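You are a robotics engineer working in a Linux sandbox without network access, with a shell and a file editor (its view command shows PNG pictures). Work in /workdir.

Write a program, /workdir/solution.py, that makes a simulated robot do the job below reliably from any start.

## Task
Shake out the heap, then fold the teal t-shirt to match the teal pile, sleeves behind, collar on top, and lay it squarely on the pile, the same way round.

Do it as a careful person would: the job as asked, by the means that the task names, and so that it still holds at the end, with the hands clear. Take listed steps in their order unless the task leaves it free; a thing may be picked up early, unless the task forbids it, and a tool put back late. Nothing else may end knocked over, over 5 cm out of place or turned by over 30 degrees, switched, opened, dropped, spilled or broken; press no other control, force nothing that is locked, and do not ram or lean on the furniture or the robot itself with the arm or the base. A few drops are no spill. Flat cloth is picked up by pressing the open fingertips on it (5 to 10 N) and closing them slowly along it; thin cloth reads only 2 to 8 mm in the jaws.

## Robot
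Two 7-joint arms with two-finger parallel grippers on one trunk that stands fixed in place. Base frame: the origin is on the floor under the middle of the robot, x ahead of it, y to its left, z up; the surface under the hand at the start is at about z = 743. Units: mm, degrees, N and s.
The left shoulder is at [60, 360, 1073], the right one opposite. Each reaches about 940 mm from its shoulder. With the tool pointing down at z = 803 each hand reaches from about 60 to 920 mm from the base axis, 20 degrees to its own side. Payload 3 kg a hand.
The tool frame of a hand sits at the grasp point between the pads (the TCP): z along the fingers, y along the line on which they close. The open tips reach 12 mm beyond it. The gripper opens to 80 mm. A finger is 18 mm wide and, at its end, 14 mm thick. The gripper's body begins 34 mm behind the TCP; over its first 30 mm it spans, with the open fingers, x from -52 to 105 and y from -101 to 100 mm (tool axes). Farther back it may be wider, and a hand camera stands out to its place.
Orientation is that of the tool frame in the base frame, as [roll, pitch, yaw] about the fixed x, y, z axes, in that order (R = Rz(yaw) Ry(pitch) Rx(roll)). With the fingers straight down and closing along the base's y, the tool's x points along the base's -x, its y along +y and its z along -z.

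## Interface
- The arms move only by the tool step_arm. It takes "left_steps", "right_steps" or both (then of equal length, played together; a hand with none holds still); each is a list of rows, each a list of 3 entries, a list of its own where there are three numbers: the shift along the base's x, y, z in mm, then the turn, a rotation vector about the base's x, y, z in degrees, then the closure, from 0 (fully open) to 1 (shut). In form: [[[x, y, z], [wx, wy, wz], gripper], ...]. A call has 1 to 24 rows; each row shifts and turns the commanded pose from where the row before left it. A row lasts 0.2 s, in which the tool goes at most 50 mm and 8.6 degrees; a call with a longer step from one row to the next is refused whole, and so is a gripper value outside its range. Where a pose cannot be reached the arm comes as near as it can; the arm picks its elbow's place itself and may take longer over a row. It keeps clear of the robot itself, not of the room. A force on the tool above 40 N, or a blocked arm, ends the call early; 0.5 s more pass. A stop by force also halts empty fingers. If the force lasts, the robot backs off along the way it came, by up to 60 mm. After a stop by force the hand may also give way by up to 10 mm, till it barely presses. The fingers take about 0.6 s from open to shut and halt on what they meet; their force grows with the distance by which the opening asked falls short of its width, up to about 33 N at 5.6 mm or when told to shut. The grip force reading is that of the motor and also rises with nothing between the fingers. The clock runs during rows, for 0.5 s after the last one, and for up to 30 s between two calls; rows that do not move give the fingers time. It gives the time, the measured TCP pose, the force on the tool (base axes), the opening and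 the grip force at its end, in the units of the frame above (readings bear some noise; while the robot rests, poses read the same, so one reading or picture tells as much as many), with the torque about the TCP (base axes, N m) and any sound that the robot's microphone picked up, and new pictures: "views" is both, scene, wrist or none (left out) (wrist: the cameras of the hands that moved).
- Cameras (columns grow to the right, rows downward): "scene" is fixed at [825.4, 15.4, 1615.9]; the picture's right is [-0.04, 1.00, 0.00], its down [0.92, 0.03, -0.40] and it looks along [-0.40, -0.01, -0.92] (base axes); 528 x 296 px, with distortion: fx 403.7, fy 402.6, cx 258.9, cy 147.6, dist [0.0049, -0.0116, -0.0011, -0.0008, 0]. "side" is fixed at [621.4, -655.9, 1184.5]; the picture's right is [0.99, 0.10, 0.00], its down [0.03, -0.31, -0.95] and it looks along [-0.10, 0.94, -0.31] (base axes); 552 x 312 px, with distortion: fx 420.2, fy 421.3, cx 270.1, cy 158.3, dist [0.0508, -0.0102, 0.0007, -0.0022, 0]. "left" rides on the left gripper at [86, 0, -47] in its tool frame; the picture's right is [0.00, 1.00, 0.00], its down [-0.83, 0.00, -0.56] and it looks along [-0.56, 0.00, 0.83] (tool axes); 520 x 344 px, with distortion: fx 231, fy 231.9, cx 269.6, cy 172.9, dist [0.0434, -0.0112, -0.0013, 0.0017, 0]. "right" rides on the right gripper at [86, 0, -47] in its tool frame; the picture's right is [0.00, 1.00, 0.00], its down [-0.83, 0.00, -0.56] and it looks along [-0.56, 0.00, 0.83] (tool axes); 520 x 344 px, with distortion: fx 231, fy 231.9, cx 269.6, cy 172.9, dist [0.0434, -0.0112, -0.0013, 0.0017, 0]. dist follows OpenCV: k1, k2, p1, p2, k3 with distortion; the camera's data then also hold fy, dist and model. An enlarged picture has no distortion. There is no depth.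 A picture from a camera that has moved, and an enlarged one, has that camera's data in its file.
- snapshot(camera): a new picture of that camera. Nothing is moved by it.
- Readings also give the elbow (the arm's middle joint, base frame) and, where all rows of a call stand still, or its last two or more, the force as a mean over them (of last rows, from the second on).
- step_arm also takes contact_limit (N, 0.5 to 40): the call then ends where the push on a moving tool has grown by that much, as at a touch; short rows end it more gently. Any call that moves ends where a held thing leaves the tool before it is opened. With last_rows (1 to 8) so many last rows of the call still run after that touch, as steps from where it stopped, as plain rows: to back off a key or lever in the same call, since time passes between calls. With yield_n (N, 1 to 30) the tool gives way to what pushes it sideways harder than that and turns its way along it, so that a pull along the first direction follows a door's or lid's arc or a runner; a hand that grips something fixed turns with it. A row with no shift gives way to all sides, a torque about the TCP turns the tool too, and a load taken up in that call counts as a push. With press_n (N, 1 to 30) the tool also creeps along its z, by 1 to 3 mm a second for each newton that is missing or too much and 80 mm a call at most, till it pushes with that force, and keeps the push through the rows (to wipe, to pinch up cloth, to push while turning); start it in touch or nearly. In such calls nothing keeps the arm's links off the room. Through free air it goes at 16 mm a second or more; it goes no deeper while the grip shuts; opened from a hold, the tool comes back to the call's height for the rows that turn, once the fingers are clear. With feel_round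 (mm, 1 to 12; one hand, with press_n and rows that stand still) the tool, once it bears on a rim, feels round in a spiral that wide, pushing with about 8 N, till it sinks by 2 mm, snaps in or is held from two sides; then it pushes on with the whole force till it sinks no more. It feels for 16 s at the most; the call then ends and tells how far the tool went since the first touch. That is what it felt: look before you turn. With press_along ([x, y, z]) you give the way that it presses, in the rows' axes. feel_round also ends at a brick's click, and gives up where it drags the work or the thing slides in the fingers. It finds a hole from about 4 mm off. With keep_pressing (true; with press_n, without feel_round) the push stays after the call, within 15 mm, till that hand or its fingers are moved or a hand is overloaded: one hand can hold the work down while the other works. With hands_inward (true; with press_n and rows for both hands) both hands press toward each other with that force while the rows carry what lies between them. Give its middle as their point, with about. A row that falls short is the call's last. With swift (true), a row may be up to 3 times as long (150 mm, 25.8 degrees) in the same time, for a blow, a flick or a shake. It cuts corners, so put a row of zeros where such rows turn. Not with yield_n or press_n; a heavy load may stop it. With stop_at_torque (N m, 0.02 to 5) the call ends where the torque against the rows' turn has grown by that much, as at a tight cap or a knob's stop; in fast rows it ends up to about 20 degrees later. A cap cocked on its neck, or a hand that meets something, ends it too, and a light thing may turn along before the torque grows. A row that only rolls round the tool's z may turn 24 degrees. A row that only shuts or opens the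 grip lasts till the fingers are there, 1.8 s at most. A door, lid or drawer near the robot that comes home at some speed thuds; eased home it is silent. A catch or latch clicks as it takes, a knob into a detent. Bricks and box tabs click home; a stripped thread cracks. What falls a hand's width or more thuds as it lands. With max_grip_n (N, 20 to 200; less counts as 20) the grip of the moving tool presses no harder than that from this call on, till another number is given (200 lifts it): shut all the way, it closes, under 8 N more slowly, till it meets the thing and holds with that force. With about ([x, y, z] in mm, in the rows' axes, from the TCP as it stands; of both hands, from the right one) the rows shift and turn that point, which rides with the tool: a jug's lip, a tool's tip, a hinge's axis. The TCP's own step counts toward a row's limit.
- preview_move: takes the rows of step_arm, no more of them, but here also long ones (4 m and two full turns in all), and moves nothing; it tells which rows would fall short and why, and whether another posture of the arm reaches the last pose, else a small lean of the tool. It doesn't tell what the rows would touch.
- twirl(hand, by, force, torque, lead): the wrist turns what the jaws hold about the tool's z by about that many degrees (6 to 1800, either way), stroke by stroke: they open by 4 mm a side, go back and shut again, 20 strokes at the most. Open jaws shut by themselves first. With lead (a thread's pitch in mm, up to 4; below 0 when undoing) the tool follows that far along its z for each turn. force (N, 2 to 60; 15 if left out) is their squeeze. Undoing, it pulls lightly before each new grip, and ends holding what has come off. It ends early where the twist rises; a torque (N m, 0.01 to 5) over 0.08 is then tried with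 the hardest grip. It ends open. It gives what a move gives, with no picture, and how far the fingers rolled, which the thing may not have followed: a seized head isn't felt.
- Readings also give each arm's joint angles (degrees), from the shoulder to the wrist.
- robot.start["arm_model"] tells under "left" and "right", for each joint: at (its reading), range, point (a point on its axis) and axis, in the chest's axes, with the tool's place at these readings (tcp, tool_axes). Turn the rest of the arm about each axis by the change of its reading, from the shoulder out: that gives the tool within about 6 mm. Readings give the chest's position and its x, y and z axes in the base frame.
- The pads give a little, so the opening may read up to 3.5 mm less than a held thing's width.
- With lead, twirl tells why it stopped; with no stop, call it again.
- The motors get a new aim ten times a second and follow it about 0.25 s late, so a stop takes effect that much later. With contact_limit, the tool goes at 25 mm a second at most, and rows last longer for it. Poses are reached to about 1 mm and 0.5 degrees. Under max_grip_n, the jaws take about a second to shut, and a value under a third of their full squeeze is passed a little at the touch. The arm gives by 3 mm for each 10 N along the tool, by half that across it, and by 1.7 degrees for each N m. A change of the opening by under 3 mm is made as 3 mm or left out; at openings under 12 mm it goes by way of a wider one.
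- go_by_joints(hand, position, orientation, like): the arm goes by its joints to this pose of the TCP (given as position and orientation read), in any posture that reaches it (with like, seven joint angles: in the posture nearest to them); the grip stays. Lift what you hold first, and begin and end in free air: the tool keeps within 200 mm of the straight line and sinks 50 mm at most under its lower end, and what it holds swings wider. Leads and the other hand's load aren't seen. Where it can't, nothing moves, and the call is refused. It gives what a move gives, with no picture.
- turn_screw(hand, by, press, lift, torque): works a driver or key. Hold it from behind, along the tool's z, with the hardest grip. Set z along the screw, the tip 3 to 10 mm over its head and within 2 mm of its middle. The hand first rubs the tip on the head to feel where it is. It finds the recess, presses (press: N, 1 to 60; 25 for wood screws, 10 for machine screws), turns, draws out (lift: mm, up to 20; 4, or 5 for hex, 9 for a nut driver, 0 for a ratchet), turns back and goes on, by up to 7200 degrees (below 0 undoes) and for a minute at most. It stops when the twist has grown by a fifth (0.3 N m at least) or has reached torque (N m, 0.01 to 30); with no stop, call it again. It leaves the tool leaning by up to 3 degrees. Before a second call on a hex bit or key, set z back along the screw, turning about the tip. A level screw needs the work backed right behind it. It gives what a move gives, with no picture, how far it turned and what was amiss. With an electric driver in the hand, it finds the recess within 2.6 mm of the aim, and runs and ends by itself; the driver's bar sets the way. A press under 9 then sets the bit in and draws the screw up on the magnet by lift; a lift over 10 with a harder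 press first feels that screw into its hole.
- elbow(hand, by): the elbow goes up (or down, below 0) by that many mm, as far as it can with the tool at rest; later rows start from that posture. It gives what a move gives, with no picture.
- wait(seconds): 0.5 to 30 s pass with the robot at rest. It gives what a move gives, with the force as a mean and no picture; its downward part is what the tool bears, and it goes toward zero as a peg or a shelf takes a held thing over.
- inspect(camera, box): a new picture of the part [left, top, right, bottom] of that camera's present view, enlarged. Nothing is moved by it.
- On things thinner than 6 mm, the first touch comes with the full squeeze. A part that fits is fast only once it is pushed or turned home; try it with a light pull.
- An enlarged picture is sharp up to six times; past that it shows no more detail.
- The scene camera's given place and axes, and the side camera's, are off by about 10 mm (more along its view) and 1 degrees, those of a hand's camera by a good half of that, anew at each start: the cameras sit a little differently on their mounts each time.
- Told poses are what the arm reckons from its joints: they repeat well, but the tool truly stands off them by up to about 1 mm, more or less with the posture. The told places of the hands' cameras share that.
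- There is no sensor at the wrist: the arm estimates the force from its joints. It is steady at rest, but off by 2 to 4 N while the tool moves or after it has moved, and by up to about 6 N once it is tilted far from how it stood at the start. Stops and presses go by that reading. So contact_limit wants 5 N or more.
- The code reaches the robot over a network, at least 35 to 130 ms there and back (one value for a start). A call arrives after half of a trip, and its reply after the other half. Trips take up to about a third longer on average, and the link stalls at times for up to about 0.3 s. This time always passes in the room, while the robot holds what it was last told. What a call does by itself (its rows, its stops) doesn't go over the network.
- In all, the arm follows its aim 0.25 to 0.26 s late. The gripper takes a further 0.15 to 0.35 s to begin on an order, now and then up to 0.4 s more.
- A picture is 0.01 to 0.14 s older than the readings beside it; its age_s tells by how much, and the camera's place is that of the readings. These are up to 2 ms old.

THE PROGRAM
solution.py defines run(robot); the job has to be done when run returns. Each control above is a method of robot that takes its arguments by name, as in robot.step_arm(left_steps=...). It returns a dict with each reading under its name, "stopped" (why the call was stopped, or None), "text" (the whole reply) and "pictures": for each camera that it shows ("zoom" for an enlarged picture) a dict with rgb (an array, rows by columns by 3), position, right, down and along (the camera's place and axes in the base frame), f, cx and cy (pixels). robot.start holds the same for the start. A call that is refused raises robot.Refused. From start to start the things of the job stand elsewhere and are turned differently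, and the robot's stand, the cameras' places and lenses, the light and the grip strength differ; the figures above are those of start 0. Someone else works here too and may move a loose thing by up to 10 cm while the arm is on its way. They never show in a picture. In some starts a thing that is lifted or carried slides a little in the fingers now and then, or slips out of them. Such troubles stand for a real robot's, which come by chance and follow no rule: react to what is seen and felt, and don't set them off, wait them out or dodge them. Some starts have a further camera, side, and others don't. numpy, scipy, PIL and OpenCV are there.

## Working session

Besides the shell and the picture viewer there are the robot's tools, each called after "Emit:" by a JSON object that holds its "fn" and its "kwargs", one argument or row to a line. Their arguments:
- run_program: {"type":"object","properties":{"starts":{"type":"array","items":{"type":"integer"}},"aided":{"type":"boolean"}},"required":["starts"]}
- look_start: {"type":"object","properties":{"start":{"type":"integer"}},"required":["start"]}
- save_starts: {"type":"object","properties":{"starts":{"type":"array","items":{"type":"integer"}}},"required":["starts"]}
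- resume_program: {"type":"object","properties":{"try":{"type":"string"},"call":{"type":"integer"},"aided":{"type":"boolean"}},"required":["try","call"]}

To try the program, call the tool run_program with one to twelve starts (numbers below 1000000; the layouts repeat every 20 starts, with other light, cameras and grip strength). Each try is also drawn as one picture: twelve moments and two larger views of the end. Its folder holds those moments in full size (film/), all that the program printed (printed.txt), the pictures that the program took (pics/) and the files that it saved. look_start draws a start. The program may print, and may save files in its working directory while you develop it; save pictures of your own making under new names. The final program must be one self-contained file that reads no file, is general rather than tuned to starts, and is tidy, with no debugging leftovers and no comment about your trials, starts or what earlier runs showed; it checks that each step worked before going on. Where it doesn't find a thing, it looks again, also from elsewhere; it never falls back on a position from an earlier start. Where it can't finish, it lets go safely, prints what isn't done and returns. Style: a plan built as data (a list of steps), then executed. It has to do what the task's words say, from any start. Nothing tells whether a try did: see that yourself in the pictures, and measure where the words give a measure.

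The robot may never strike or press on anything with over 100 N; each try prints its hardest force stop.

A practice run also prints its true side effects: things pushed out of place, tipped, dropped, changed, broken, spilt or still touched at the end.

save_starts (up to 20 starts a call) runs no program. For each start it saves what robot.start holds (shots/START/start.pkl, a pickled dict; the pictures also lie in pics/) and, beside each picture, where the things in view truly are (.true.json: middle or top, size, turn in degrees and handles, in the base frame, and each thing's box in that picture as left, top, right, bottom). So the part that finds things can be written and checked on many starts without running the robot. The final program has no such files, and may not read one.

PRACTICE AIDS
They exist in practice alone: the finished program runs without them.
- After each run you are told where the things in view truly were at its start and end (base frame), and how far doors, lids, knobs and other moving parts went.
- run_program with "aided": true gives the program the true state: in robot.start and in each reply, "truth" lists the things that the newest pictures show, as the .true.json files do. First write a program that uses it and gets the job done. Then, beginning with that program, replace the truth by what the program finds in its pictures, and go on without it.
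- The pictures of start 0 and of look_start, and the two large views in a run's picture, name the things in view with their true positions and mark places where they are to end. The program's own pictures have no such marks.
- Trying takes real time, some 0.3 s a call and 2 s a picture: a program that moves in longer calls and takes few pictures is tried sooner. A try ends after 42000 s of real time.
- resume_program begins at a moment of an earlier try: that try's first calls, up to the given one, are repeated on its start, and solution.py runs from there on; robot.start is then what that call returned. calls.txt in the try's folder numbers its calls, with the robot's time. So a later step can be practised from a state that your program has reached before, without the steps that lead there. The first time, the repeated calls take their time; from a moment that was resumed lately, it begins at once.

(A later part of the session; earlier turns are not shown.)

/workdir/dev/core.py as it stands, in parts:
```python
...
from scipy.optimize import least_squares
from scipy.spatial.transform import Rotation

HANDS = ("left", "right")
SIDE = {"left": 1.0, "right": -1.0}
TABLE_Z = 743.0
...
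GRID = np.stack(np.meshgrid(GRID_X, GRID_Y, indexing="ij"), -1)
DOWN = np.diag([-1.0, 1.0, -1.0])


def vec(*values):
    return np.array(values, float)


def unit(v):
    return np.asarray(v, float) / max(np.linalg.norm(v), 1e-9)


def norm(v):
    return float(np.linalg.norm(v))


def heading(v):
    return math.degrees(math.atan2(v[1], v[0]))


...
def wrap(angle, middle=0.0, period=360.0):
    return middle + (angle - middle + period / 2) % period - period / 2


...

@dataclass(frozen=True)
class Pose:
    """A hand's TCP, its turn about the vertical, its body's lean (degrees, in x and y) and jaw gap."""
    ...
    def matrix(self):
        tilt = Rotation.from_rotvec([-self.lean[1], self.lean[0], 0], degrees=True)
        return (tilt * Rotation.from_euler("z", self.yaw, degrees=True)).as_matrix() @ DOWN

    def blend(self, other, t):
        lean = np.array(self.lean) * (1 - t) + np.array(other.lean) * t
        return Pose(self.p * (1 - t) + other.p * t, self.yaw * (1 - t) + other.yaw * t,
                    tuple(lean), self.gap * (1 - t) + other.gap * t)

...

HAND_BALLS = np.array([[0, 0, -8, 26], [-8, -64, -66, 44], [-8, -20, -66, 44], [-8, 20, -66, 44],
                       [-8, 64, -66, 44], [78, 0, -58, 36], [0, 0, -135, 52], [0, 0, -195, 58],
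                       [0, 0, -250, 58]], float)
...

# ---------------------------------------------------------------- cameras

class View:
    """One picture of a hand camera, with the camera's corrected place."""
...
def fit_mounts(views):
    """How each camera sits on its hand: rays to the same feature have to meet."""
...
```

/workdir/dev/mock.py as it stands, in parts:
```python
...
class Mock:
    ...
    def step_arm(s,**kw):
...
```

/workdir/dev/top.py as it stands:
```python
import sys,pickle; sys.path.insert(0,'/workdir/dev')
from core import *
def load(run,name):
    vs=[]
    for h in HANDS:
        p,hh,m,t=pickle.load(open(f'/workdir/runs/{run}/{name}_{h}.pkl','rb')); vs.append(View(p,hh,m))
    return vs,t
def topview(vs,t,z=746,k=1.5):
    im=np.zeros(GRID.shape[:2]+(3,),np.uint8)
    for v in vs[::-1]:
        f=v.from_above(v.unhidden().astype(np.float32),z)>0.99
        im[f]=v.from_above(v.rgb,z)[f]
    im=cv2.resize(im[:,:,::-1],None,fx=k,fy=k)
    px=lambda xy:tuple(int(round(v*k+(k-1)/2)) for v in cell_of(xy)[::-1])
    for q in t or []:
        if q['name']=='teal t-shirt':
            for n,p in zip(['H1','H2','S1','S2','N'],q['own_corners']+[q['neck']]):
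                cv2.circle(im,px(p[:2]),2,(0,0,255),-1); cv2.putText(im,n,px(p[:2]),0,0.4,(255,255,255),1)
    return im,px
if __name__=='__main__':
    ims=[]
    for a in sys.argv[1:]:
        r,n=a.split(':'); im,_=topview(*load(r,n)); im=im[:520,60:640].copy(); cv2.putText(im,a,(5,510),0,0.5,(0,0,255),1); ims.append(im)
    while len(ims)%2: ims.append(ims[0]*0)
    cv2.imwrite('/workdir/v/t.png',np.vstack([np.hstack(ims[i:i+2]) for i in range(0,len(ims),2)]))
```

```bash
cd /workdir; cat dev/b2.py; echo ------------; cat dev/b3.py
```

```text
SURVEY=[{'left':Pose(vec(590,150,1190),0,(20,0)),'right':Pose(vec(590,-290,1190),0,(20,0))},
        {'left':Pose(vec(600,300,1060),-75,(0,-28)),'right':Pose(vec(600,-280,1060),75,(0,28))},
        {'left':Pose(vec(520,200,1020),-20,(-15,5)),'right':Pose(vec(520,-200,1020),20,(-15,-5))}]
def look(robot,mounts,name):
    vs=[]
    for h in HANDS:
        r=robot.snapshot(camera=h); p=r['pictures'][h]
        vs.append(View(p,h,mounts[h])); pickle.dump((dict(p),h,mounts[h],r.get('truth')),open(f'{name}_{h}.pkl','wb'))
    return vs,r
def pinch(arms,poses,mode):
    hands=list(poses)
    if isinstance(mode,tuple):
        force,rows,end,opt=mode
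        arms.go({h:p.moved(0,0,125) for h,p in poses.items()},{h:p.moved(0,0,7) for h,p in poses.items()})
        now={h:replace(arms.pose[h],gap=arms.opening(h)) for h in hands}
        arms.pose.update(now)
        st=arms.go({**now,'rows':2},{**{h:replace(now[h],gap=end) for h in hands},'rows':rows},press_n=force,**opt)
    elif mode=='press':
        arms.go({h:p.moved(0,0,125) for h,p in poses.items()},{h:p.moved(0,0,7) for h,p in poses.items()})
        for k in range(3):
            now={h:replace(arms.pose[h],gap=arms.opening(h)) for h in hands}
            arms.pose.update(now)
            st=arms.go({**now,'rows':2},{**{h:replace(now[h],gap=0) for h in hands},'rows':4},press_n=7)
            if not st: break
    else:
        arms.go({h:p.moved(0,0,125) for h,p in poses.items()},{h:p.moved(0,0,10) for h,p in poses.items()},{h:p.moved(0,0,mode) for h,p in poses.items()})
        for k in range(3):
            st=arms.go({**{h:replace(arms.pose[h],gap=0) for h in hands},'rows':4})
            if not st: break
def grasp_poses(points,closings,gap):
    best=None
    for order in ((0,1),(1,0)):
        line=unit(points[order[0]]-points[order[1]]); opts=[]
        for h,i in zip(HANDS,order):
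            o=[]
            for f in (-360,-180,0,180,360):
                for lean in (0,-10,10,-18,18):
                    l=across(closings[i])*lean; a=math.radians(abs(lean))
                    p=Pose(at(points[i]+l/max(abs(lean),1)*12*math.sin(a),(TABLE_Z if points[i][0]>490 else TABLE_Z-3)+TIP*math.cos(a)+7*math.sin(a)),wrap(heading(closings[i])-90)+f,tuple(l),gap)
                    if yaw_room(h,p)>0 and stretch_of(h,p)<705: o.append((abs(lean)*0.5+0.1*abs(p.yaw+45*SIDE[h]),p))
            opts.append(o)
        for (c1,p1),(c2,p2) in itertools.product(*opts):
            ps=dict(zip(HANDS,(p1,p2)))
            cost=3*max(0,25-clearance(ps))+c1+c2+0.3*abs(wrap(heading(line)-90))
            if best is None or cost<best[0]: best=(cost,order,ps)
    return best[1:]
VAR={4:('press',28,22,'perp','fling','over'),8:(1.0,36,22,'along','drag','tuck'),18:('press',36,22,'perp','one',''),
     9:('press',36,22,'perp','drag','over'),7:((5,12,0,{}),44,18,'perp','drag','over'),13:((5,12,0,{}),30,18,'perp','one','over'),
     19:((5,4,0,{'max_grip_n':20}),36,22,'perp','drag',''),11:((7,4,0,{}),36,20,'perp','one',''),12:((4,4,0,{}),36,20,'perp','one',''),
     15:((7,10,0,{'max_grip_n':20}),36,20,'perp','one',''),17:((10,4,0,{}),36,20,'perp','one',''),2:((5,4,0,{}),36,22,'perp','one','')}
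def main(robot):
    me=layout(robot); mode,gap,inset,way,lay,fold=VAR[me]; log(me,VAR[me])
    arms=Arms(robot); views=[]; zero={h:np.zeros(6) for h in HANDS}
    for i,w in enumerate(SURVEY):
        arms.go(w); views+=look(robot,zero,f's{i}')[0]
    mounts=fit_mounts(views); log(mounts)
    B=min(blobs(teal_map(views,746)),key=lambda b:GRID[b][:,1].mean())
    tips=tips_of(B)
    pair=max(itertools.combinations(tips,2),key=lambda p:norm(p[0].xy-p[1].xy)-250*(p[0].filled+p[1].filled))
    log(pair)
    pts=[t.xy-t.out*inset for t in pair]
    order,ps=grasp_poses(pts,[across(t.out) if way=='perp' else t.out for t in pair],gap); log(ps,clearance(ps))
    cy=-110.
    if lay=='one':
        S=np.array(shirt_truth(robot.start)['own_corners'][2][:2]); h=min(HANDS,key=lambda h:norm(ps[h].p[:2]-S)); o=HANDS[1-HANDS.index(h)]
        arms.go({o:Pose(vec(520,330*SIDE[o],1050),-20*SIDE[o],(0,0))}) if me!=18 else arms.go({o:Pose(vec(420,330*SIDE[o],1100),-60*SIDE[o],(0,25*SIDE[o]))})
        pinch(arms,{h:ps[h]},mode); arms.go({h:arms.pose[h].moved(0,0,90)}); robot.inspect(camera=h,box=[170,150,370,340]); return
        p=arms.pose[h]; top=within_reach(h,Pose(vec(640,-60,1340),p.yaw,(0,0),0))
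        arms.go({h:p.moved(0,0,60)},{h:top})
        arms.go(*[{h:top.moved(0,0,-110)},{h:top.moved(0,0,-110)},{h:top},{h:top}]*2,step=140,swift=True)
        arms.go({h:within_reach(h,Pose(vec(800,-30,1260),p.yaw,(0,0),0))},{h:Pose(vec(300,-150,790),p.yaw,(0,0),0)})
        arms.go({h:replace(arms.pose[h],gap=50)})
        arms.go({h:arms.pose[h].moved(0,0,100)},SURVEY[0]); look(robot,mounts,'a'); robot.wait(seconds=0.5); return
    pinch(arms,ps,mode); arms.go({h:arms.pose[h].moved(0,0,90) for h in HANDS}); [robot.inspect(camera=h,box=[170,150,370,340]) for h in HANDS]; return
    line=ps['left'].p[:2]-ps['right'].p[:2]; span=norm(line); turn=wrap(90-heading(line))
    yaws={h:ps[h].yaw+turn+wrap(heading(line*SIDE[h])-heading(pair[i].out)) for h,i in zip(HANDS,order)}
    def hang(x,z,span,gap=0): return {h:within_reach(h,Pose(vec(x,cy+SIDE[h]*span/2,z),yaws[h],(0,SIDE[h]*10),gap)) for h in HANDS}
    log(yaws,clearance(hang(620,1200,span+20)))
    arms.go({h:arms.pose[h].moved(0,0,50) for h in HANDS},hang(620,1180,span+30))
    typeA=me in (0,1,3,4,8,9)
    if typeA: arms.go(hang(620,1180,380))
    arms.go(hang(620,1180,600),step=10,contact_limit=6)
    span=norm(arms.pose['left'].p-arms.pose['right'].p)-12; log('span',span)
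    up,dn=hang(620,1240,span),hang(620,1140,span)
    arms.go(up,dn,dn,up,up,dn,dn,up,step=140,swift=True)
    if lay=='drag':
        arms.go(hang(790,1190,span),hang(400,800,span),hang(370,772,span))
    else:
        arms.go(hang(480,1200,span))
        arms.go({**hang(780,1100,span),'step':140},{**hang(760,950,span),'step':140},{**hang(600,830,span),'step':80},{**hang(370,772,span),'step':50},swift=True)
    arms.go({h:replace(arms.pose[h],gap=50) for h in HANDS})
    arms.go({h:arms.pose[h].moved(0,0,100) for h in HANDS},SURVEY[0])
    robot.wait(seconds=0.5)
    vs,r=look(robot,mounts,'a'); t=shirt_truth(r)
    for h in HANDS: robot.inspect(camera=h,box=[110,0,430,260])
    if t['lies_open']<0.7: return
    C=np.array(t['own_corners'])[:,:2]; H=C[:2][np.argsort(-C[:2,1])]
    w=unit(H[0]-H[1]); u=across(w); u=u*np.sign(u@(np.array(t['neck'][:2])-H.mean(0)))
    if fold=='tuck':
        order,ps=grasp_poses([H[0]-w*16+u*62,H[1]+w*16+u*62],[u,u],gap); pinch(arms,ps,mode)
        base={h:arms.pose[h] for h in HANDS}
        f=lambda d,z:{h:base[h].moved(*(u*d),z) for h in HANDS}
        arms.go(f(10,40),f(70,95),f(50,60),f(-20,12),step=35)
    else:
        order,ps=grasp_poses([H[0]-w*30+u*12,H[1]+w*30+u*12],[w,w],gap); pinch(arms,ps,mode)
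        base={h:arms.pose[h] for h in HANDS}
        f=lambda d,z,l:{h:replace(base[h].moved(*(u*d),z),lean=tuple(u*l)) for h in HANDS}
        arms.go(f(15,40,0),f(55,60,8),f(95,45,16),f(112,22,22),step=35)
    arms.go({h:replace(arms.pose[h],gap=44) for h in HANDS})
    arms.go({h:arms.pose[h].moved(0,0,100) for h in HANDS},SURVEY[0])
    look(robot,mounts,'b')
    for h in HANDS: robot.inspect(camera=h,box=[110,0,430,260])
def run(robot):
    try: main(Spy(robot,4500))
    except Late: log('late')
    except Exception: log(traceback.format_exc()); print('error')
------------
SURVEY=[{'left':Pose(vec(590,150,1190),0,(20,0)),'right':Pose(vec(590,-290,1190),0,(20,0))},
        {'left':Pose(vec(600,300,1060),-75,(0,-28)),'right':Pose(vec(600,-280,1060),75,(0,28))},
        {'left':Pose(vec(520,200,1020),-20,(-15,5)),'right':Pose(vec(520,-200,1020),20,(-15,-5))}]
def look(robot,mounts,name):
    vs=[]
    for h in HANDS:
        r=robot.snapshot(camera=h); p=r['pictures'][h]
        vs.append(View(p,h,mounts[h])); pickle.dump((dict(p),h,mounts[h],r.get('truth')),open(f'{name}_{h}.pkl','wb'))
    return vs,r
def pinch(arms,poses,mode):
    hands=list(poses)
    if isinstance(mode,dict):
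        arms.go({h:p.moved(0,0,125) for h,p in poses.items()},{h:p.moved(0,0,10) for h,p in poses.items()},{h:p.moved(0,0,mode.get('z',6)) for h,p in poses.items()})
        if 'press' in mode: arms.go({h:arms.pose[h] for h in hands},press_n=mode['press'])
        for gap,rows,up in mode['close']:
            arms.go({**{h:replace(arms.pose[h].moved(0,0,up),gap=gap) for h in hands},'rows':rows},**mode.get('opt',{}))
    elif isinstance(mode,tuple):
        force,rows,end,opt=mode
        arms.go({h:p.moved(0,0,125) for h,p in poses.items()},{h:p.moved(0,0,7) for h,p in poses.items()})
        now={h:replace(arms.pose[h],gap=arms.opening(h)) for h in hands}
        arms.pose.update(now)
        st=arms.go({**now,'rows':2},{**{h:replace(now[h],gap=end) for h in hands},'rows':rows},press_n=force,**opt)
    elif mode=='press':
        arms.go({h:p.moved(0,0,125) for h,p in poses.items()},{h:p.moved(0,0,7) for h,p in poses.items()})
        for k in range(3):
            now={h:replace(arms.pose[h],gap=arms.opening(h)) for h in hands}
            arms.pose.update(now)
            st=arms.go({**now,'rows':2},{**{h:replace(now[h],gap=0) for h in hands},'rows':4},press_n=7)
            if not st: break
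    else:
        arms.go({h:p.moved(0,0,125) for h,p in poses.items()},{h:p.moved(0,0,10) for h,p in poses.items()},{h:p.moved(0,0,mode) for h,p in poses.items()})
        for k in range(3):
            st=arms.go({**{h:replace(arms.pose[h],gap=0) for h in hands},'rows':4})
            if not st: break
def grasp_poses(points,closings,gap):
    best=None
    for order in ((0,1),(1,0)):
        line=unit(points[order[0]]-points[order[1]]); opts=[]
        for h,i in zip(HANDS,order):
            o=[]
            for f in (-360,-180,0,180,360):
                for lean in (0,-10,10,-18,18):
                    l=across(closings[i])*lean; a=math.radians(abs(lean))
                    p=Pose(at(points[i]+l/max(abs(lean),1)*12*math.sin(a),(TABLE_Z if points[i][0]>490 else TABLE_Z-3)+TIP*math.cos(a)+7*math.sin(a)),wrap(heading(closings[i])-90)+f,tuple(l),gap)
                    if yaw_room(h,p)>0 and stretch_of(h,p)<705: o.append((abs(lean)*0.5+0.1*abs(p.yaw+45*SIDE[h]),p))
            opts.append(o)
        for (c1,p1),(c2,p2) in itertools.product(*opts):
            ps=dict(zip(HANDS,(p1,p2)))
            cost=3*max(0,25-clearance(ps))+c1+c2+0.3*abs(wrap(heading(line)-90))
            if best is None or cost<best[0]: best=(cost,order,ps)
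    return best[1:]
VAR={8:(1.0,36,22,'along','drag','tuck'),7:((5,12,0,{}),44,18,'perp','drag','over'),11:((7,4,0,{}),36,20,'perp','one',''),
     9:(dict(z=1.0,close=[(30,1,0),(14,1,0),(0,1,0)]),50,18,'perp','drag',''),
     4:(dict(press=7,close=[(0,1,0)]),40,22,'perp','drag',''),
     19:(dict(press=7,close=[(0,4,2.4)]),40,22,'perp','drag',''),
     5:(dict(press=7,close=[(0,1,0)],opt={'max_grip_n':20}),40,20,'perp','drag',''),
     10:(dict(z=3,close=[(0,4,2.4)]),40,20,'perp','drag',''),
     12:(dict(press=4,close=[(16,2,0),(0,1,2)]),40,20,'perp','drag',''),
     15:(dict(z=6,close=[(0,1,0)]),40,20,'perp','drag',''),
     13:(dict(z=2,close=[(14,3,1.5),(0,1,3)]),36,18,'perp','drag',''),
     18:(dict(z=4,close=[(0,3,1.5)]),36,18,'perp','drag','')}
def main(robot):
    me=layout(robot); mode,gap,inset,way,lay,fold=VAR[me]; log(me,VAR[me])
    arms=Arms(robot); views=[]; zero={h:np.zeros(6) for h in HANDS}
    for i,w in enumerate(SURVEY):
        arms.go(w); views+=look(robot,zero,f's{i}')[0]
    mounts=fit_mounts(views); log(mounts)
    B=min(blobs(teal_map(views,746)),key=lambda b:GRID[b][:,1].mean())
    tips=tips_of(B)
    pair=max(itertools.combinations(tips,2),key=lambda p:norm(p[0].xy-p[1].xy)-250*(p[0].filled+p[1].filled))
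    log(pair)
    pts=[t.xy-t.out*inset for t in pair]
    order,ps=grasp_poses(pts,[across(t.out) if way=='perp' else t.out for t in pair],gap); log(ps,clearance(ps))
    cy=-110.
    if lay=='one':
        S=np.array(shirt_truth(robot.start)['own_corners'][2][:2]); h=min(HANDS,key=lambda h:norm(ps[h].p[:2]-S)); o=HANDS[1-HANDS.index(h)]
        arms.go({o:Pose(vec(520,330*SIDE[o],1050),-20*SIDE[o],(0,0))}) if me!=18 else arms.go({o:Pose(vec(420,330*SIDE[o],1100),-60*SIDE[o],(0,25*SIDE[o]))})
        pinch(arms,{h:ps[h]},mode); arms.go({h:arms.pose[h].moved(0,0,90)}); robot.inspect(camera=h,box=[170,150,370,340]); return
        p=arms.pose[h]; top=within_reach(h,Pose(vec(640,-60,1340),p.yaw,(0,0),0))
        arms.go({h:p.moved(0,0,60)},{h:top})
        arms.go(*[{h:top.moved(0,0,-110)},{h:top.moved(0,0,-110)},{h:top},{h:top}]*2,step=140,swift=True)
        arms.go({h:within_reach(h,Pose(vec(800,-30,1260),p.yaw,(0,0),0))},{h:Pose(vec(300,-150,790),p.yaw,(0,0),0)})
        arms.go({h:replace(arms.pose[h],gap=50)})
        arms.go({h:arms.pose[h].moved(0,0,100)},SURVEY[0]); look(robot,mounts,'a'); robot.wait(seconds=0.5); return
    pinch(arms,ps,mode); arms.go({h:arms.pose[h].moved(0,0,90) for h in HANDS}); [robot.inspect(camera=h,box=[170,150,370,340]) for h in HANDS]; return
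    line=ps['left'].p[:2]-ps['right'].p[:2]; span=norm(line); turn=wrap(90-heading(line))
    yaws={h:ps[h].yaw+turn+wrap(heading(line*SIDE[h])-heading(pair[i].out)) for h,i in zip(HANDS,order)}
    def hang(x,z,span,gap=0): return {h:within_reach(h,Pose(vec(x,cy+SIDE[h]*span/2,z),yaws[h],(0,SIDE[h]*10),gap)) for h in HANDS}
    log(yaws,clearance(hang(620,1200,span+20)))
    arms.go({h:arms.pose[h].moved(0,0,50) for h in HANDS},hang(620,1180,span+30))
    typeA=me in (0,1,3,4,8,9)
    if typeA: arms.go(hang(620,1180,380))
    arms.go(hang(620,1180,600),step=10,contact_limit=6)
    span=norm(arms.pose['left'].p-arms.pose['right'].p)-12; log('span',span)
    up,dn=hang(620,1240,span),hang(620,1140,span)
    arms.go(up,dn,dn,up,up,dn,dn,up,step=140,swift=True)
    if lay=='drag':
        arms.go(hang(790,1190,span),hang(400,800,span),hang(370,772,span))
    else:
        arms.go(hang(480,1200,span))
        arms.go({**hang(780,1100,span),'step':140},{**hang(760,950,span),'step':140},{**hang(600,830,span),'step':80},{**hang(370,772,span),'step':50},swift=True)
    arms.go({h:replace(arms.pose[h],gap=50) for h in HANDS})
    arms.go({h:arms.pose[h].moved(0,0,100) for h in HANDS},SURVEY[0])
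    robot.wait(seconds=0.5)
    vs,r=look(robot,mounts,'a'); t=shirt_truth(r)
    for h in HANDS: robot.inspect(camera=h,box=[110,0,430,260])
    if t['lies_open']<0.7: return
    C=np.array(t['own_corners'])[:,:2]; H=C[:2][np.argsort(-C[:2,1])]
    w=unit(H[0]-H[1]); u=across(w); u=u*np.sign(u@(np.array(t['neck'][:2])-H.mean(0)))
    if fold=='tuck':
        order,ps=grasp_poses([H[0]-w*16+u*62,H[1]+w*16+u*62],[u,u],gap); pinch(arms,ps,mode)
        base={h:arms.pose[h] for h in HANDS}
        f=lambda d,z:{h:base[h].moved(*(u*d),z) for h in HANDS}
        arms.go(f(10,40),f(70,95),f(50,60),f(-20,12),step=35)
    else:
        order,ps=grasp_poses([H[0]-w*30+u*12,H[1]+w*30+u*12],[w,w],gap); pinch(arms,ps,mode)
        base={h:arms.pose[h] for h in HANDS}
        f=lambda d,z,l:{h:replace(base[h].moved(*(u*d),z),lean=tuple(u*l)) for h in HANDS}
        arms.go(f(15,40,0),f(55,60,8),f(95,45,16),f(112,22,22),step=35)
    arms.go({h:replace(arms.pose[h],gap=44) for h in HANDS})
    arms.go({h:arms.pose[h].moved(0,0,100) for h in HANDS},SURVEY[0])
    look(robot,mounts,'b')
    for h in HANDS: robot.inspect(camera=h,box=[110,0,430,260])
def run(robot):
    import threading
    def beat():
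        while True: open('beat.txt','w').write('%.0f'%(time.time()-T0)); time.sleep(10)
    threading.Thread(target=beat,daemon=True).start()
    try: main(Spy(robot,4500))
    except Late: log('late')
    except Exception: log(traceback.format_exc()); print('error')
```

View /workdir/start0/pics/000_scene.png

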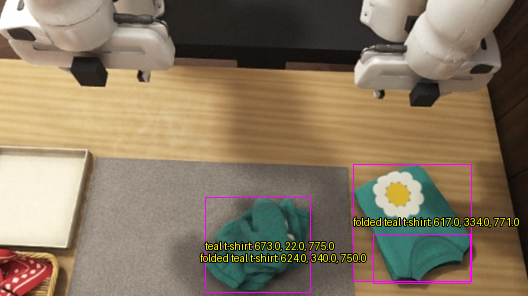

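```bash
cd /workdir; ls runs/004_start2 runs/004_start4 runs/004_start4/*/ | head -120; python3 dev/top.py 004_start2:a 004_start4:a 004_start5:a 004_start10:a; cat runs/004_start4/log.txt | cut -c1-260 | head -70
```

```text
runs/004_start2:
a_left.pkl
a_right.pkl
calls.txt
film
film.png
log.txt
pics
printed.txt
s0_left.pkl
s0_right.pkl
s1_left.pkl
s1_right.pkl
s2_left.pkl
s2_right.pkl
solution.py

runs/004_start4:
a_left.pkl
a_right.pkl
calls.txt
film
film.png
log.txt
pics
printed.txt
s0_left.pkl
s0_right.pkl
s1_left.pkl
s1_right.pkl
s2_left.pkl
s2_right.pkl
solution.py

runs/004_start4/film/:
00_0s.png
01_1s.png
02_7s.png
03_13s.png
04_16s.png
05_19s.png
06_23s.png
07_25s.png
08_26s.png
09_30s.png
10_36s.png
11_37s.png

runs/004_start4/pics/:
000_left.json
000_left.png
000_right.json
000_right.png
000_scene.json
000_scene.png
000_side.json
000_side.png
001_left.json
001_left.png
001_right.json
001_right.png
001_scene.json
001_scene.png
002_left.json
002_left.png
003_right.json
003_right.png
004_left.json
004_left.png
004_right.json
004_right.png
004_scene.json
004_scene.png
005_left.json
005_left.png
006_right.json
006_right.png
007_left.json
007_left.png
007_right.json
007_right.png
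007_scene.json
007_scene.png
008_left.json
008_left.png
009_right.json
009_right.png
010_left.json
010_left.png
010_right.json
010_right.png
010_scene.json
010_scene.png
011_left.json
011_left.png
011_right.json
011_right.png
011_scene.json
011_scene.png
012_left.json
012_left.png
012_right.json
012_right.png
012_scene.json
012_scene.png
013_left.json
013_left.png
013_right.json
013_right.png
013_scene.json
013_scene.png
014_left.json
014_left.png
014_right.json
014_right.png
014_scene.json
014_scene.png
015_left.json
015_left.png
015_right.json
4 ('press', 28, 22, 'perp', 'fling', 'over')
[1     7s    1.4]  n4  | l [590, 150, 1190.9] F[0.8, 1.9, 0.0] o80.0 | r [589, -290, 1190.1] F[-0.6, 0.3, 1.6] o80.0 
      T [[746, -41, 744], [674, -51, 744], [618, 52, 744], [722, -123, 744], [583, -24, 748]] open 0.2 top 854.0
[4    20s    4.4]  n11  | l [600, 299, 1058.5] F[0.5, -0.9, 0.9] o80.0 | r [600, -280, 1060.4] F[-1.3, -0.4, 1.4] o80.0 
      T [[746, -41, 744], [674, -51, 744], [618, 52, 744], [722, -123, 744], [583, -24, 748]] open 0.2 top 854.0
[7    32s    7.0]  n9  | l [520, 199, 1019.2] F[1.5, 0.0, -0.3] o80.0 | r [519, -200, 1020.1] F[-1.0, -0.2, 1.5] o80.0 
      T [[746, -41, 744], [674, -51, 744], [618, 52, 744], [722, -123, 744], [583, -24, 748]] open 0.2 top 854.0
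{'left': array([ 9.35370038,  4.0893931 , -4.96232477,  0.87712719,  0.06298605,
        0.23839121]), 'right': array([-7.65055769,  1.38409185, -0.64483303, -0.09840174,  0.28213713,
        0.49666382])}
(Tip(xy=array([ 740., -140.]), out=array([ 0.52978995, -0.84812889]), filled=0.31826403737068176), Tip(xy=array([626.,  64.]), out=array([0.03074453, 0.99952728]), filled=0.3001808524131775))
{'left': Pose(p=array([625.32362044,  42.01039994, 755.        ]), yaw=-91.76180917890804, lean=(np.float64(-0.0), np.float64(-0.0)), gap=28), 'right': Pose(p=array([ 728.3446211 , -121.34116449,  755.        ]), yaw=121.99126369420358, lean=(np.float64(-0.0),
[10   109s   12.6] pinch n16  | l [626, 42, 762.5] F[-0.2, 0.5, 0.1] o28.0 | r [728, -121, 761.2] F[-0.2, 1.2, 2.9] o28.0 
      T [[746, -41, 744], [674, -51, 744], [617, 51, 744], [722, -122, 744], [583, -24, 748]] open 0.2 top 840.0
[11   458s   16.0] pinch n6 press_n | l [625, 42, 759.4] F[-1.1, 0.6, 7.7] o2.4 | r [729, -120, 760.2] F[-0.3, 1.4, 7.5] o2.2 
      T [[746, -41, 744], [674, -51, 744], [624, 53, 744], [721, -123, 744], [583, -24, 748]] open 0.19 top 839.0
{'left': -89.99999999999997, 'right': 90.0} 132.2891035033114
[12   690s   18.8]  n11  | l [621, 2, 1177.0] F[0.6, -0.8, 0.4] o2.4 | r [618, -222, 1176.6] F[0.0, 0.3, 1.3] o2.0 
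      T [[602, -265, 898], [640, 17, 899], [614, 23, 1157], [618, -227, 1140], [574, -88, 1001]] open 0.19 top 1180.0
[13   791s   19.9]  n2  | l [620, 80, 1177.0] F[0.5, -0.6, -0.4] o2.4 | r [620, -301, 1177.3] F[-1.5, 0.2, 1.7] o2.0 
      T [[659, -272, 892], [637, 16, 875], [610, 96, 1162], [621, -304, 1141], [610, -110, 1039]] open 0.18 top 1185.0
[14   992s   22.8]  n11 contact_limit | l [619, 124, 1177.8] F[0.9, -4.9, -0.2] o2.4 | r [618, -345, 1177.8] F[-0.5, 5.2, 1.5] o2.0 stopped in row 6 (right hand): the force on the tool changed by as much as was asked; the 
      T [[631, -272, 913], [653, 6, 915], [604, 132, 1162], [624, -344, 1146], [592, -102, 1099]] open 0.16 top 1186.0
span 457.00086353865066
[15  1130s   25.0]  n8 swift | l [621, 119, 1238.7] F[0.7, -3.1, -0.7] o2.4 | r [622, -340, 1238.9] F[0.6, 2.3, -0.7] o2.0 
      T [[635, -275, 971], [654, 11, 972], [606, 127, 1223], [628, -340, 1207], [590, -104, 1148]] open 0.17 top 1246.0
[16  1218s   26.4]  n4  | l [481, 119, 1199.8] F[1.5, -1.9, -0.8] o2.4 | r [481, -339, 1200.3] F[0.6, 1.5, 0.9] o2.0 
      T [[457, -271, 931], [471, 11, 931], [466, 127, 1184], [486, -339, 1168], [450, -103, 1111]] open 0.17 top 1206.0
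[17  1406s   30.0]  n13 swift | l [369, 119, 772.5] F[1.2, -3.3, -0.2] o2.4 | r [369, -339, 772.7] F[0.7, 2.7, 2.0] o2.0 
      T [[627, -285, 745], [625, 20, 756], [354, 126, 757], [381, -343, 753], [435, -111, 742]] open 0.63 top 781.0
[18  1469s   31.4]  n1  | l [370, 119, 773.5] F[0.5, -0.1, -0.4] o49.6 | r [370, -340, 772.7] F[-0.2, -0.3, 2.1] o50.2 
      T [[597, -288, 745], [635, 25, 754], [340, 137, 759], [363, -283, 750], [443, -73, 742]] open 0.67 top 776.0
[19  1529s   35.5]  n15  | l [590, 151, 1189.5] F[0.3, 2.4, 1.0] o77.6 | r [590, -290, 1190.5] F[-1.7, -0.6, 2.3] o80.0 
      T [[597, -288, 745], [635, 25, 754], [352, 144, 741], [363, -283, 750], [443, -73, 742]] open 0.67 top 771.0
[20  1531s   36.6]  n0 seconds | l [590, 151, 1189.3] F[0.3, 2.2, 0.8] o77.6 | r [590, -290, 1190.4] F[-1.5, -0.8, 2.3] o80.0 
      T [[597, -288, 745], [635, 25, 754], [352, 144, 741], [363, -283, 750], [443, -73, 742]] open 0.67 top 771.0
```

View /workdir/v/t.png

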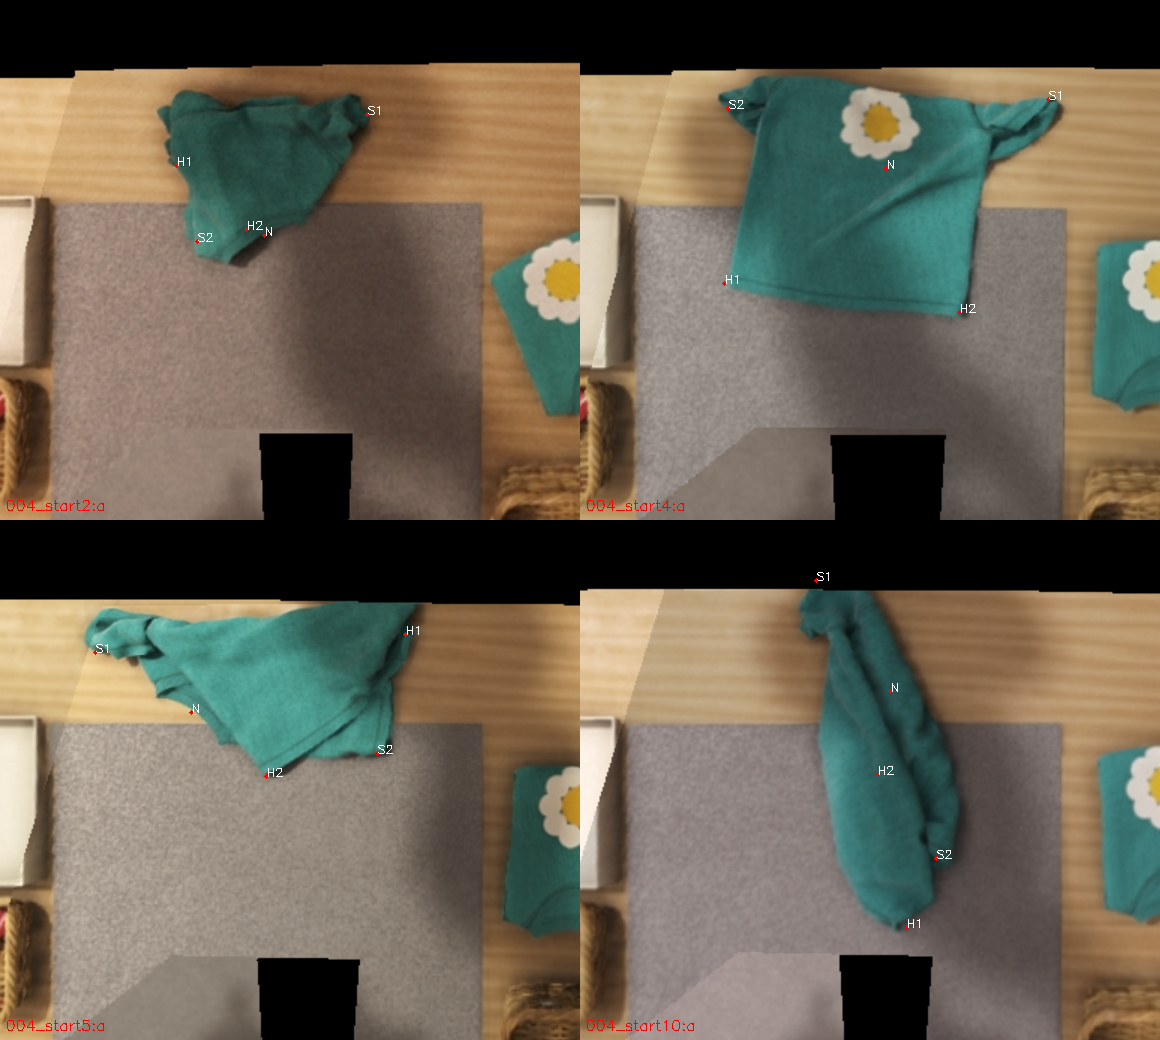

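```bash
cd /workdir; cat tmp/k.py; cat dev/e2.py | head -50; python3 - <<'E'
import pickle
s=pickle.load(open('shots/0/start.pkl','rb'))
for h in ('left','right'):
    print(s['arm_model'][h])
import json,glob
print(open(glob.glob('shots/0/pics/*scene.true.json')[0]).read()[:2500])
E
```

```text
import sys,pickle; sys.path.insert(0,'/workdir/dev')
from core import *
rows=[]
for run in ('004_start0','004_start1','004_start3','004_start2','004_start5','004_start9'):
    vs=[]
    for i in range(3):
        for h in HANDS:
            p,hh,m,t=pickle.load(open(f'runs/{run}/s{i}_{h}.pkl','rb')); vs.append(View(p,hh,m))
    fit_mounts(vs)
    B=min(blobs(teal_map(vs,746)),key=lambda b:GRID[b][:,1].mean())
    c=cell_of(GRID[B].mean(0)).astype(int); sl=np.s_[c[0]-70:c[0]+70,c[1]-75:c[1]+75]
    ims=[]
    for v in (vs[0],vs[2],vs[3],vs[4]):
        im=v.from_above(v.rgb,746)[:,:,::-1].copy(); ims.append(im[sl])
    for v in (vs[2],vs[3]):
        ims.append(cv2.applyColorMap(np.clip(v.from_above(v.tealness(),746)*300+100,0,255).astype(np.uint8),cv2.COLORMAP_JET)[sl])
    m=np.dstack([B]*3).astype(np.uint8)*120
    for t_ in tips_of(B): cv2.circle(m,tuple(cell_of(t_.xy).astype(int)[::-1].tolist()),2,(0,0,255),-1)
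    ims.append(m[sl]); rows.append(np.hstack(ims))
cv2.imwrite('v/z.png',cv2.resize(np.vstack(rows),None,fx=1.5,fy=1.5))
def run(robot):
    print('wall', time.time())
    b = Bot(robot); b.log('start')
    views = [((640,60,1250,0,25),(640,-300,1250,0,25)),
             ((560,330,1080,0,25),(520,-150,1080,0,10)),
             ((600,250,1150,-70,25),(600,-300,1150,70,25)),
             ((600,230,1150,60,25),(600,-260,1150,-60,25))]
    for i,(l,r) in enumerate(views):
        b.move(left=(A(*l[:3]), rz(l[3])@ry(l[4])@DOWN), right=(A(*r[:3]), rz(r[3])@ry(r[4])@DOWN)); b.log('view')
        for h in ('left','right'):
            q=b.snap(h,f'v{i}_{h}')
            if i==0:
                c=np.array([t for t in q['truth'] if t['name']=='teal t-shirt'][0]['centre'])-q['position']
                u=q['cx']+q['f']*(c@q['right'])/(c@q['along']); v=q['cy']+q['f']*(c@q['down'])/(c@q['along'])
                b.snap(h,f'z{i}_{h}',[int(u-90),int(v-70),int(u+90),int(v+70)])
        pickle.dump({k:v for k,v in b.last.items() if k!='pictures'},open(f'r{i}.pkl','wb'))
    b.move(left=(A(380,150,800),rz(0)@DOWN,0.5), right=(A(560,-290,800),DOWN,0.5)); b.log('low')
    b.move(left=(A(380,150,765),), right=(A(560,-290,768),)); b.log('lower')
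    b.move(left=(A(380,150,745),), right=(A(560,-290,745),), speed=5, contact_limit=6); b.log('touch')
    b.call(left_steps=[[[0,0,0],[0,0,0],0.5]]*3, right_steps=[[[0,0,0],[0,0,0],0.5]]*3, press_n=7); b.log('press'); print(b.last['text'])
    rows=[[[0,0,0],[0,0,0],c] for c in (0.6,0.7,0.8,0.9,1.0)]
    b.call(left_steps=rows,right_steps=rows,press_n=7); b.log('close'); print(b.last['text'])
    b.move(left=(A(380,150,790),None,0.5), right=(A(560,-290,790),None,0.5)); b.log('up')
    rows=[[[0,0,-30],[0,0,0],0.5]]+[[[0,0,0],[0,0,0],0.5]]*3+[[[0,0,0],[0,0,0],c] for c in (0.6,0.7,0.8,0.9,1.0)]
    b.call(left_steps=rows,right_steps=rows,press_n=7); b.log('down+close')
    b.move(left=(A(380,150,790),None,0.5), right=(A(560,-290,790),None,0.5)); b.log('up')
    rows=[[[0,0,0],[0,0,0],1.0]]
    b.call(left_steps=rows,right_steps=rows); b.log('shut in air, one row')
    rows=[[[0,0,0],[0,0,0],0.5]]
    b.call(left_steps=rows,right_steps=rows); b.log('open in air, one row')
    rows=[[[0,0,0.5],[0,0,0],c] for c in (0.6,0.7,0.8,0.9,1.0)]
    b.call(left_steps=rows,right_steps=rows); b.log('shut in air, creeping')
    b.move(left=(A(450,200,1200),None,0.5), right=(A(450,-200,1200),None,0.5),speed=140,swift=True); b.log('swift')
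    for sep in (260,220,190,160,130,100):
      for name,Rl,Rr in (('camout',rz(-90)@DOWN,rz(90)@DOWN),('camout tilt',rx(-20)@rz(-90)@DOWN,rx(20)@rz(90)@DOWN),('plain tilt',rx(-20)@DOWN,rx(20)@DOWN)):
        if sep in (190,130):
            b.move(left=(A(550,sep/2,1000),Rl),right=(A(550,-sep/2,1000),Rr)); b.log(f'{name} {sep}')
            if sep==190: b.snap('side'); b.snap('scene')
            print(b.last['text'][-500:])
            b.move(left=(A(550,200,1000),),right=(A(550,-200,1000),))
    print('wall', time.time())
{'at': [7.55, -20.42, 7.0, 150.04, 3.19, 50.26, 12.08], 'range': [[-164.0, 164.0], [-99.0, 99.0], [-164.0, 164.0], [6.0, 174.0], [-164.0, 164.0], [-33.0, 179.0], [-209.0, 119.0]], 'point': [[60.0, 360.0, 0.0], [60.0, 360.0, 0.0], [-49.3, 374.5, 296.1], [25.4, 354.4, 324.7], [364.8, 277.1, 142.7], [364.8, 277.1, 142.7], [450.9, 258.6, 35.8]], 'axis': [[0.0, 0.0, -1.0], [0.1314, 0.9913, 0.0], [0.3459, -0.0459, -0.9371], [0.2437, 0.9689, 0.0426], [-0.7522, 0.1612, 0.6389], [0.2093, 0.9779, -0.0003], [-0.0004, 0.0004, 1.0]], 'slides': [False, False, False, False, False, False, False], 'tcp': [450.9, 258.6, -64.2], 'tool_axes': [[-1.0, 0.0001, -0.0004], [0.0001, 1.0, -0.0004], [0.0004, -0.0004, -1.0]]}
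{'at': [9.72, -17.2, 8.21, 132.45, 2.68, 64.58, 16.4], 'range': [[-164.0, 164.0], [-99.0, 99.0], [-164.0, 164.0], [6.0, 174.0], [-164.0, 164.0], [-33.0, 179.0], [-209.0, 119.0]], 'point': [[60.0, -360.0, 0.0], [60.0, -360.0, 0.0], [-32.1, -375.8, 301.9], [42.8, -351.0, 326.0], [408.4, -239.3, 235.8], [408.4, -239.3, 235.8], [492.8, -214.4, 128.8]], 'axis': [[0.0, 0.0, 1.0], [-0.1688, 0.9856, 0.0], [-0.2914, -0.0499, 0.9553], [-0.3015, 0.9525, -0.0422], [0.8666, 0.2553, -0.4288], [-0.2826, 0.9592, 0.0001], [0.0005, 0.0002, -1.0]], 'slides': [False, False, False, False, False, False, False], 'tcp': [492.9, -214.4, 28.8], 'tool_axes': [[-1.0, -0.0002, -0.0005], [-0.0002, 1.0, 0.0002], [0.0005, 0.0002, -1.0]]}
{"time_s": 0.0, "things": [{"name": "teal t-shirt", "centre": [673.0, 22.0, 775.0], "corners": [[572.0, 74.0, 746.0], [721.0, -95.0, 752.0], [769.0, -31.0, 768.0], [603.0, 122.0, 747.0]], "top_z": 854.0, "own_corners": [[594.0, 17.0, 744.0], [666.0, 27.0, 744.0], [722.0, -76.0, 744.0], [618.0, 99.0, 744.0]], "lies_open": 0.2, "neck": [757.0, 1.0, 748.0], "box": [205, 197, 310, 292]}, {"name": "folded teal t-shirt", "centre": [617.0, 334.0, 771.0], "size": [189.0, 229.0, 21.0], "yaw": -65.0, "tilt": 0, "foot_top_z": [761.0, 782.0], "box": [353, 164, 471, 281]}, {"name": "folded teal t-shirt", "centre": [624.0, 340.0, 750.0], "size": [189.0, 229.0, 21.0], "yaw": -68.0, "tilt": 0, "foot_top_z": [738.0, 762.0], "box": [373, 234, 470, 283]}]}
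```

```bash
cd /workdir; cp dev/core.py dev/core_old.py
python3 - <<'E'
s=open('dev/core.py').read()
a=s.index('HAND_BALLS ='); b=s.index('# ---------------------------------------------------------------- cameras')
new='''HAND_BALLS = np.array([[0, 0, -8], [-8, -64, -66], [-8, -20, -66], [-8, 20, -66], [-8, 64, -66], [78, 0, -58],
                       [0, 0, -135], [0, 0, -195], [0, 0, -250]], float)
BALL_RADII = np.array([22, 44, 44, 44, 44, 36, 52, 58, 58] + [65] * 7, float)
HAND_CORNERS = np.array([[x, y, -34] for x, y in
                         [(-52, 0), (-35, -101), (-35, 101), (35, -101), (35, 101), (105, -25), (105, 25)]], float)
ANY_LEAN = np.array([(x, y) for x in range(-56, 57, 8) for y in range(-56, 57, 8) if math.hypot(x, y) < 60], float)
UPPER_ARM, FOREARM, FULL_STRETCH = 326.6, 392.8, 700.0


def shoulder(hand):
    return vec(60, 360 * SIDE[hand], 1073)


def yaw_room(hand, pose):
    """Degrees left to the last wrist joint before its stop."""
    bearing = heading((pose.p - shoulder(hand))[:2])
    return 160 - abs(pose.yaw - bearing + 45 * SIDE[hand])


def arm_shapes(hand, pose, extra_leans, floor):
    """For each extra lean: balls that cover the arm, and the mm by which it overreaches or meets the floor."""
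    matrices = tool_matrix(pose.yaw, extra_leans + pose.lean)
    axis, root = matrices[:, :, 2], shoulder(hand)
    back = pose.p - 207 * axis
    wrist = back + 88 * unit(np.cross(axis, np.cross(root - back, axis)))
    stretch = np.linalg.norm(wrist - root, axis=1, keepdims=True)
    line, span = unit(wrist - root), np.minimum(stretch, UPPER_ARM + FOREARM - 1)
    along = (UPPER_ARM ** 2 - FOREARM ** 2 + span ** 2) / (2 * span)
    rise = np.sqrt(np.maximum(UPPER_ARM ** 2 - along ** 2, 0))
    elbow = root + along * line + rise * unit(vec(0, 0, 1) - line * line[:, 2:])
    links = [wrist + (elbow - wrist) * t for t in np.linspace(0, 1, 6)] + [(elbow + root) / 2]
    balls = np.hstack([pose.p + HAND_BALLS @ matrices.transpose(0, 2, 1), np.stack(links, 1)])
    lowest = pose.p[2] + (matrices[:, 2] @ HAND_CORNERS.T).min(1)
    return balls, np.maximum(stretch[:, 0] - FULL_STRETCH, 0) + np.maximum(floor + 10 - lowest, 0)


def can_reach(hand, pose, floor):
    return arm_shapes(hand, pose, ANY_LEAN, floor)[1].min() < 2


def leant(poses, before, floor, choices=None):
    """Leans both hands till they reach and keep apart. Returns the poses and the trouble that is left."""
    options = []
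    for hand in HANDS:
        extra = ANY_LEAN if choices is None else choices[hand]
        balls, trouble = arm_shapes(hand, poses[hand], extra, floor)
        change = extra + poses[hand].lean - before[hand].lean
        effort = ((extra ** 2).sum(1) + (change ** 2).sum(1)) / 400
        order = np.argsort(trouble + effort)[:90]
        options.append((extra[order], balls[order], trouble[order], effort[order]))
    for count in (1, 90):
        (extra_l, balls_l, trouble_l, effort_l), (extra_r, balls_r, trouble_r, effort_r) = (
            [part[:count] for part in option] for option in options)
        gaps = cdist(balls_l.reshape(-1, 3), balls_r.reshape(-1, 3)).reshape(len(balls_l), len(BALL_RADII), len(balls_r), -1)
        clearance = (gaps - BALL_RADII[:, None, None] - BALL_RADII).min((1, 3))
        if clearance[0, 0] >= 20:
            break
    trouble = trouble_l[:, None] + trouble_r + np.maximum(8 - clearance, 0)
    effort = effort_l[:, None] + effort_r + 0.2 * np.maximum(20 - clearance, 0)
    i, j = np.unravel_index(np.argmin(trouble + effort), trouble.shape)
    return ({hand: replace(poses[hand], lean=tuple(extra + poses[hand].lean))
             for hand, extra in zip(HANDS, (extra_l[i], extra_r[j]))}, float(trouble[i, j]))


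def rows_through(start, waypoints, step, turn):
    """Poses of both hands, row by row, from start through the waypoints ({hand: Pose})."""
    rows = [start]
    for goal in waypoints:
        last, count = rows[-1], 1
        for hand in goal:
            angle = math.hypot(goal[hand].yaw - last[hand].yaw, norm(np.subtract(goal[hand].lean, last[hand].lean)))
            count = max(count, math.ceil(norm(goal[hand].p - last[hand].p) / step), math.ceil(angle / turn))
        rows += [{hand: last[hand].blend(goal.get(hand, last[hand]), (i + 1) / count) for hand in HANDS}
                 for i in range(count)]
    return rows[1:]


def cleared(start, rows, floor):
    """The rows with the leans that they need, and the worst trouble that is left in them."""
    path, worst = [start], 0.0
    for poses in rows:
        poses, trouble = leant(poses, path[-1], floor)
        path.append(poses)
        worst = max(worst, trouble + sum(max(-yaw_room(hand, poses[hand]), 0) for hand in HANDS))
    return path[1:], worst


class Arms:
    """Plays waypoints, each {hand: Pose}, as rows of step_arm."""

    def __init__(self, robot):
        self.robot = robot
        self.reply = robot.start
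        self.pose = {hand: self.measured(hand, 0.0, self.opening(hand)) for hand in HANDS}

    def opening(self, hand):
        return float(self.reply[hand + "_opening"])

    def force(self, hand):
        return np.array(self.reply[hand + "_force"], float)

    def measured(self, hand, near_yaw, gap):
        matrix = Rotation.from_euler("xyz", self.reply[hand + "_orientation"], degrees=True).as_matrix()
        up = -matrix[:, 2]
        lean = unit(up[:2]) * math.degrees(math.acos(min(up[2], 1.0)))
        turn = DOWN @ tool_matrix(0.0, lean).T @ matrix @ DOWN
        return Pose(np.array(self.reply[hand + "_position"], float), wrap(heading(turn[:2, 0]), near_yaw),
                    tuple(lean), gap)

    def go(self, *waypoints, step=48.0, floor=TABLE_Z, exact=False, **options):
        """Moves through the waypoints, leaning the hands where needed. Returns why it was stopped, or None."""
        most, most_turn = (149.0, 25.0) if options.get("swift") else (49.5, 8.3)
        path = rows_through(self.pose, waypoints, step, 0.8 * most_turn)
        if not exact:
            path = rows_through(self.pose, cleared(self.pose, path, floor)[0], most, most_turn)
        hands = [hand for hand in HANDS if not exact or any(hand in point for point in waypoints)]
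        size = math.ceil(len(path) / math.ceil(len(path) / ROWS_PER_CALL))
        for first in range(0, len(path), size):
            stopped = self.play(hands, path[first:first + size], options)
            if stopped:
                return stopped
        return None

    def play(self, hands, path, options):
        steps = {}
        for hand in hands:
            poses = [self.pose[hand]] + [row[hand] for row in path]
            steps[hand + "_steps"] = [
                [(b.p - a.p).round(3).tolist(),
                 Rotation.from_matrix(b.matrix() @ a.matrix().T).as_rotvec(degrees=True).round(4).tolist(),
                 float(np.clip(1 - b.gap / 80, 0, 1))] for a, b in zip(poses, poses[1:])]
        self.reply = self.robot.step_arm(**steps, **options)
        stopped = self.reply["stopped"]
        for hand in hands:
            told = path[-1][hand]
            found = self.measured(hand, (told.yaw + self.pose[hand].yaw) / 2, told.gap)
            astray = stopped or "press_n" in options or norm(found.p - told.p) > 4
            self.pose[hand] = found if astray else told.blend(found, 0.4)
        return stopped


'''
s=s[:a]+new+s[b:]
s=s.replace('''    return np.asarray(v, float) / max(np.linalg.norm(v), 1e-9)''','''    return np.asarray(v, float) / np.maximum(np.linalg.norm(v, axis=-1, keepdims=True), 1e-9)''')
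s=s.replace('''@dataclass(frozen=True)
class Pose:''','''def tool_matrix(yaw, lean):
    tilt = Rotation.from_rotvec(np.asarray(lean, float) @ [[0, 1, 0], [-1, 0, 0]], degrees=True)
    return (tilt * Rotation.from_euler("z", yaw, degrees=True)).as_matrix() @ DOWN


@dataclass(frozen=True)
class Pose:''')
s=s.replace('''        tilt = Rotation.from_rotvec([-self.lean[1], self.lean[0], 0], degrees=True)
        return (tilt * Rotation.from_euler("z", self.yaw, degrees=True)).as_matrix() @ DOWN
''','''        return tool_matrix(self.yaw, self.lean)
''')
s=s.replace('from scipy.spatial.transform','from scipy.spatial.distance import cdist\nfrom scipy.spatial.transform')
s=s.replace('DOWN = np.diag([-1.0, 1.0, -1.0])','DOWN = np.diag([-1.0, 1.0, -1.0])\nROWS_PER_CALL = 14')
open('dev/core.py','w').write(s)
E
cat > tmp/p.py <<'E'
import sys,pickle,glob,json; sys.path.insert(0,'/workdir/dev')
from core import *
def survey(run):
    vs=[]
    for i in range(3):
        for h in HANDS:
            p,hh,m,t=pickle.load(open(f'/workdir/runs/{run}/s{i}_{h}.pkl','rb')); vs.append(View(p,hh,m))
    fit_mounts(vs); return vs,t
if __name__=='__main__':
  ims=[]
  for run in ('004_start0','004_start1','004_start3','004_start2','008_start12','008_start9'):
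    vs,t=survey(run); v=vs[0]
    rgb=v.rgb.astype(np.float32); lo=np.minimum(rgb[...,0],rgb[...,1])
    yel=(lo-rgb[...,2])/(lo+rgb[...,2]+20)
    f=lambda a:cv2.applyColorMap(np.clip(a,0,255).astype(np.uint8),cv2.COLORMAP_JET)
    ims.append(np.hstack([v.rgb[:,:,::-1],f(yel*300+50),f(rgb[...,2])]))
    print(run,np.percentile(yel,[50,90,99,99.9]).round(2))
  cv2.imwrite('/workdir/v/z.png',cv2.resize(np.vstack(ims),None,fx=0.7,fy=0.7,interpolation=cv2.INTER_AREA))
E
python3 tmp/p.py
```

```text
004_start0 [0.15 0.22 0.34 0.55]
004_start1 [0.09 0.16 0.24 0.49]
004_start3 [0.15 0.22 0.3  0.54]
004_start2 [0.15 0.22 0.32 0.54]
008_start12 [0.14 0.21 0.28 0.53]
008_start9 [0.09 0.16 0.23 0.47]
```

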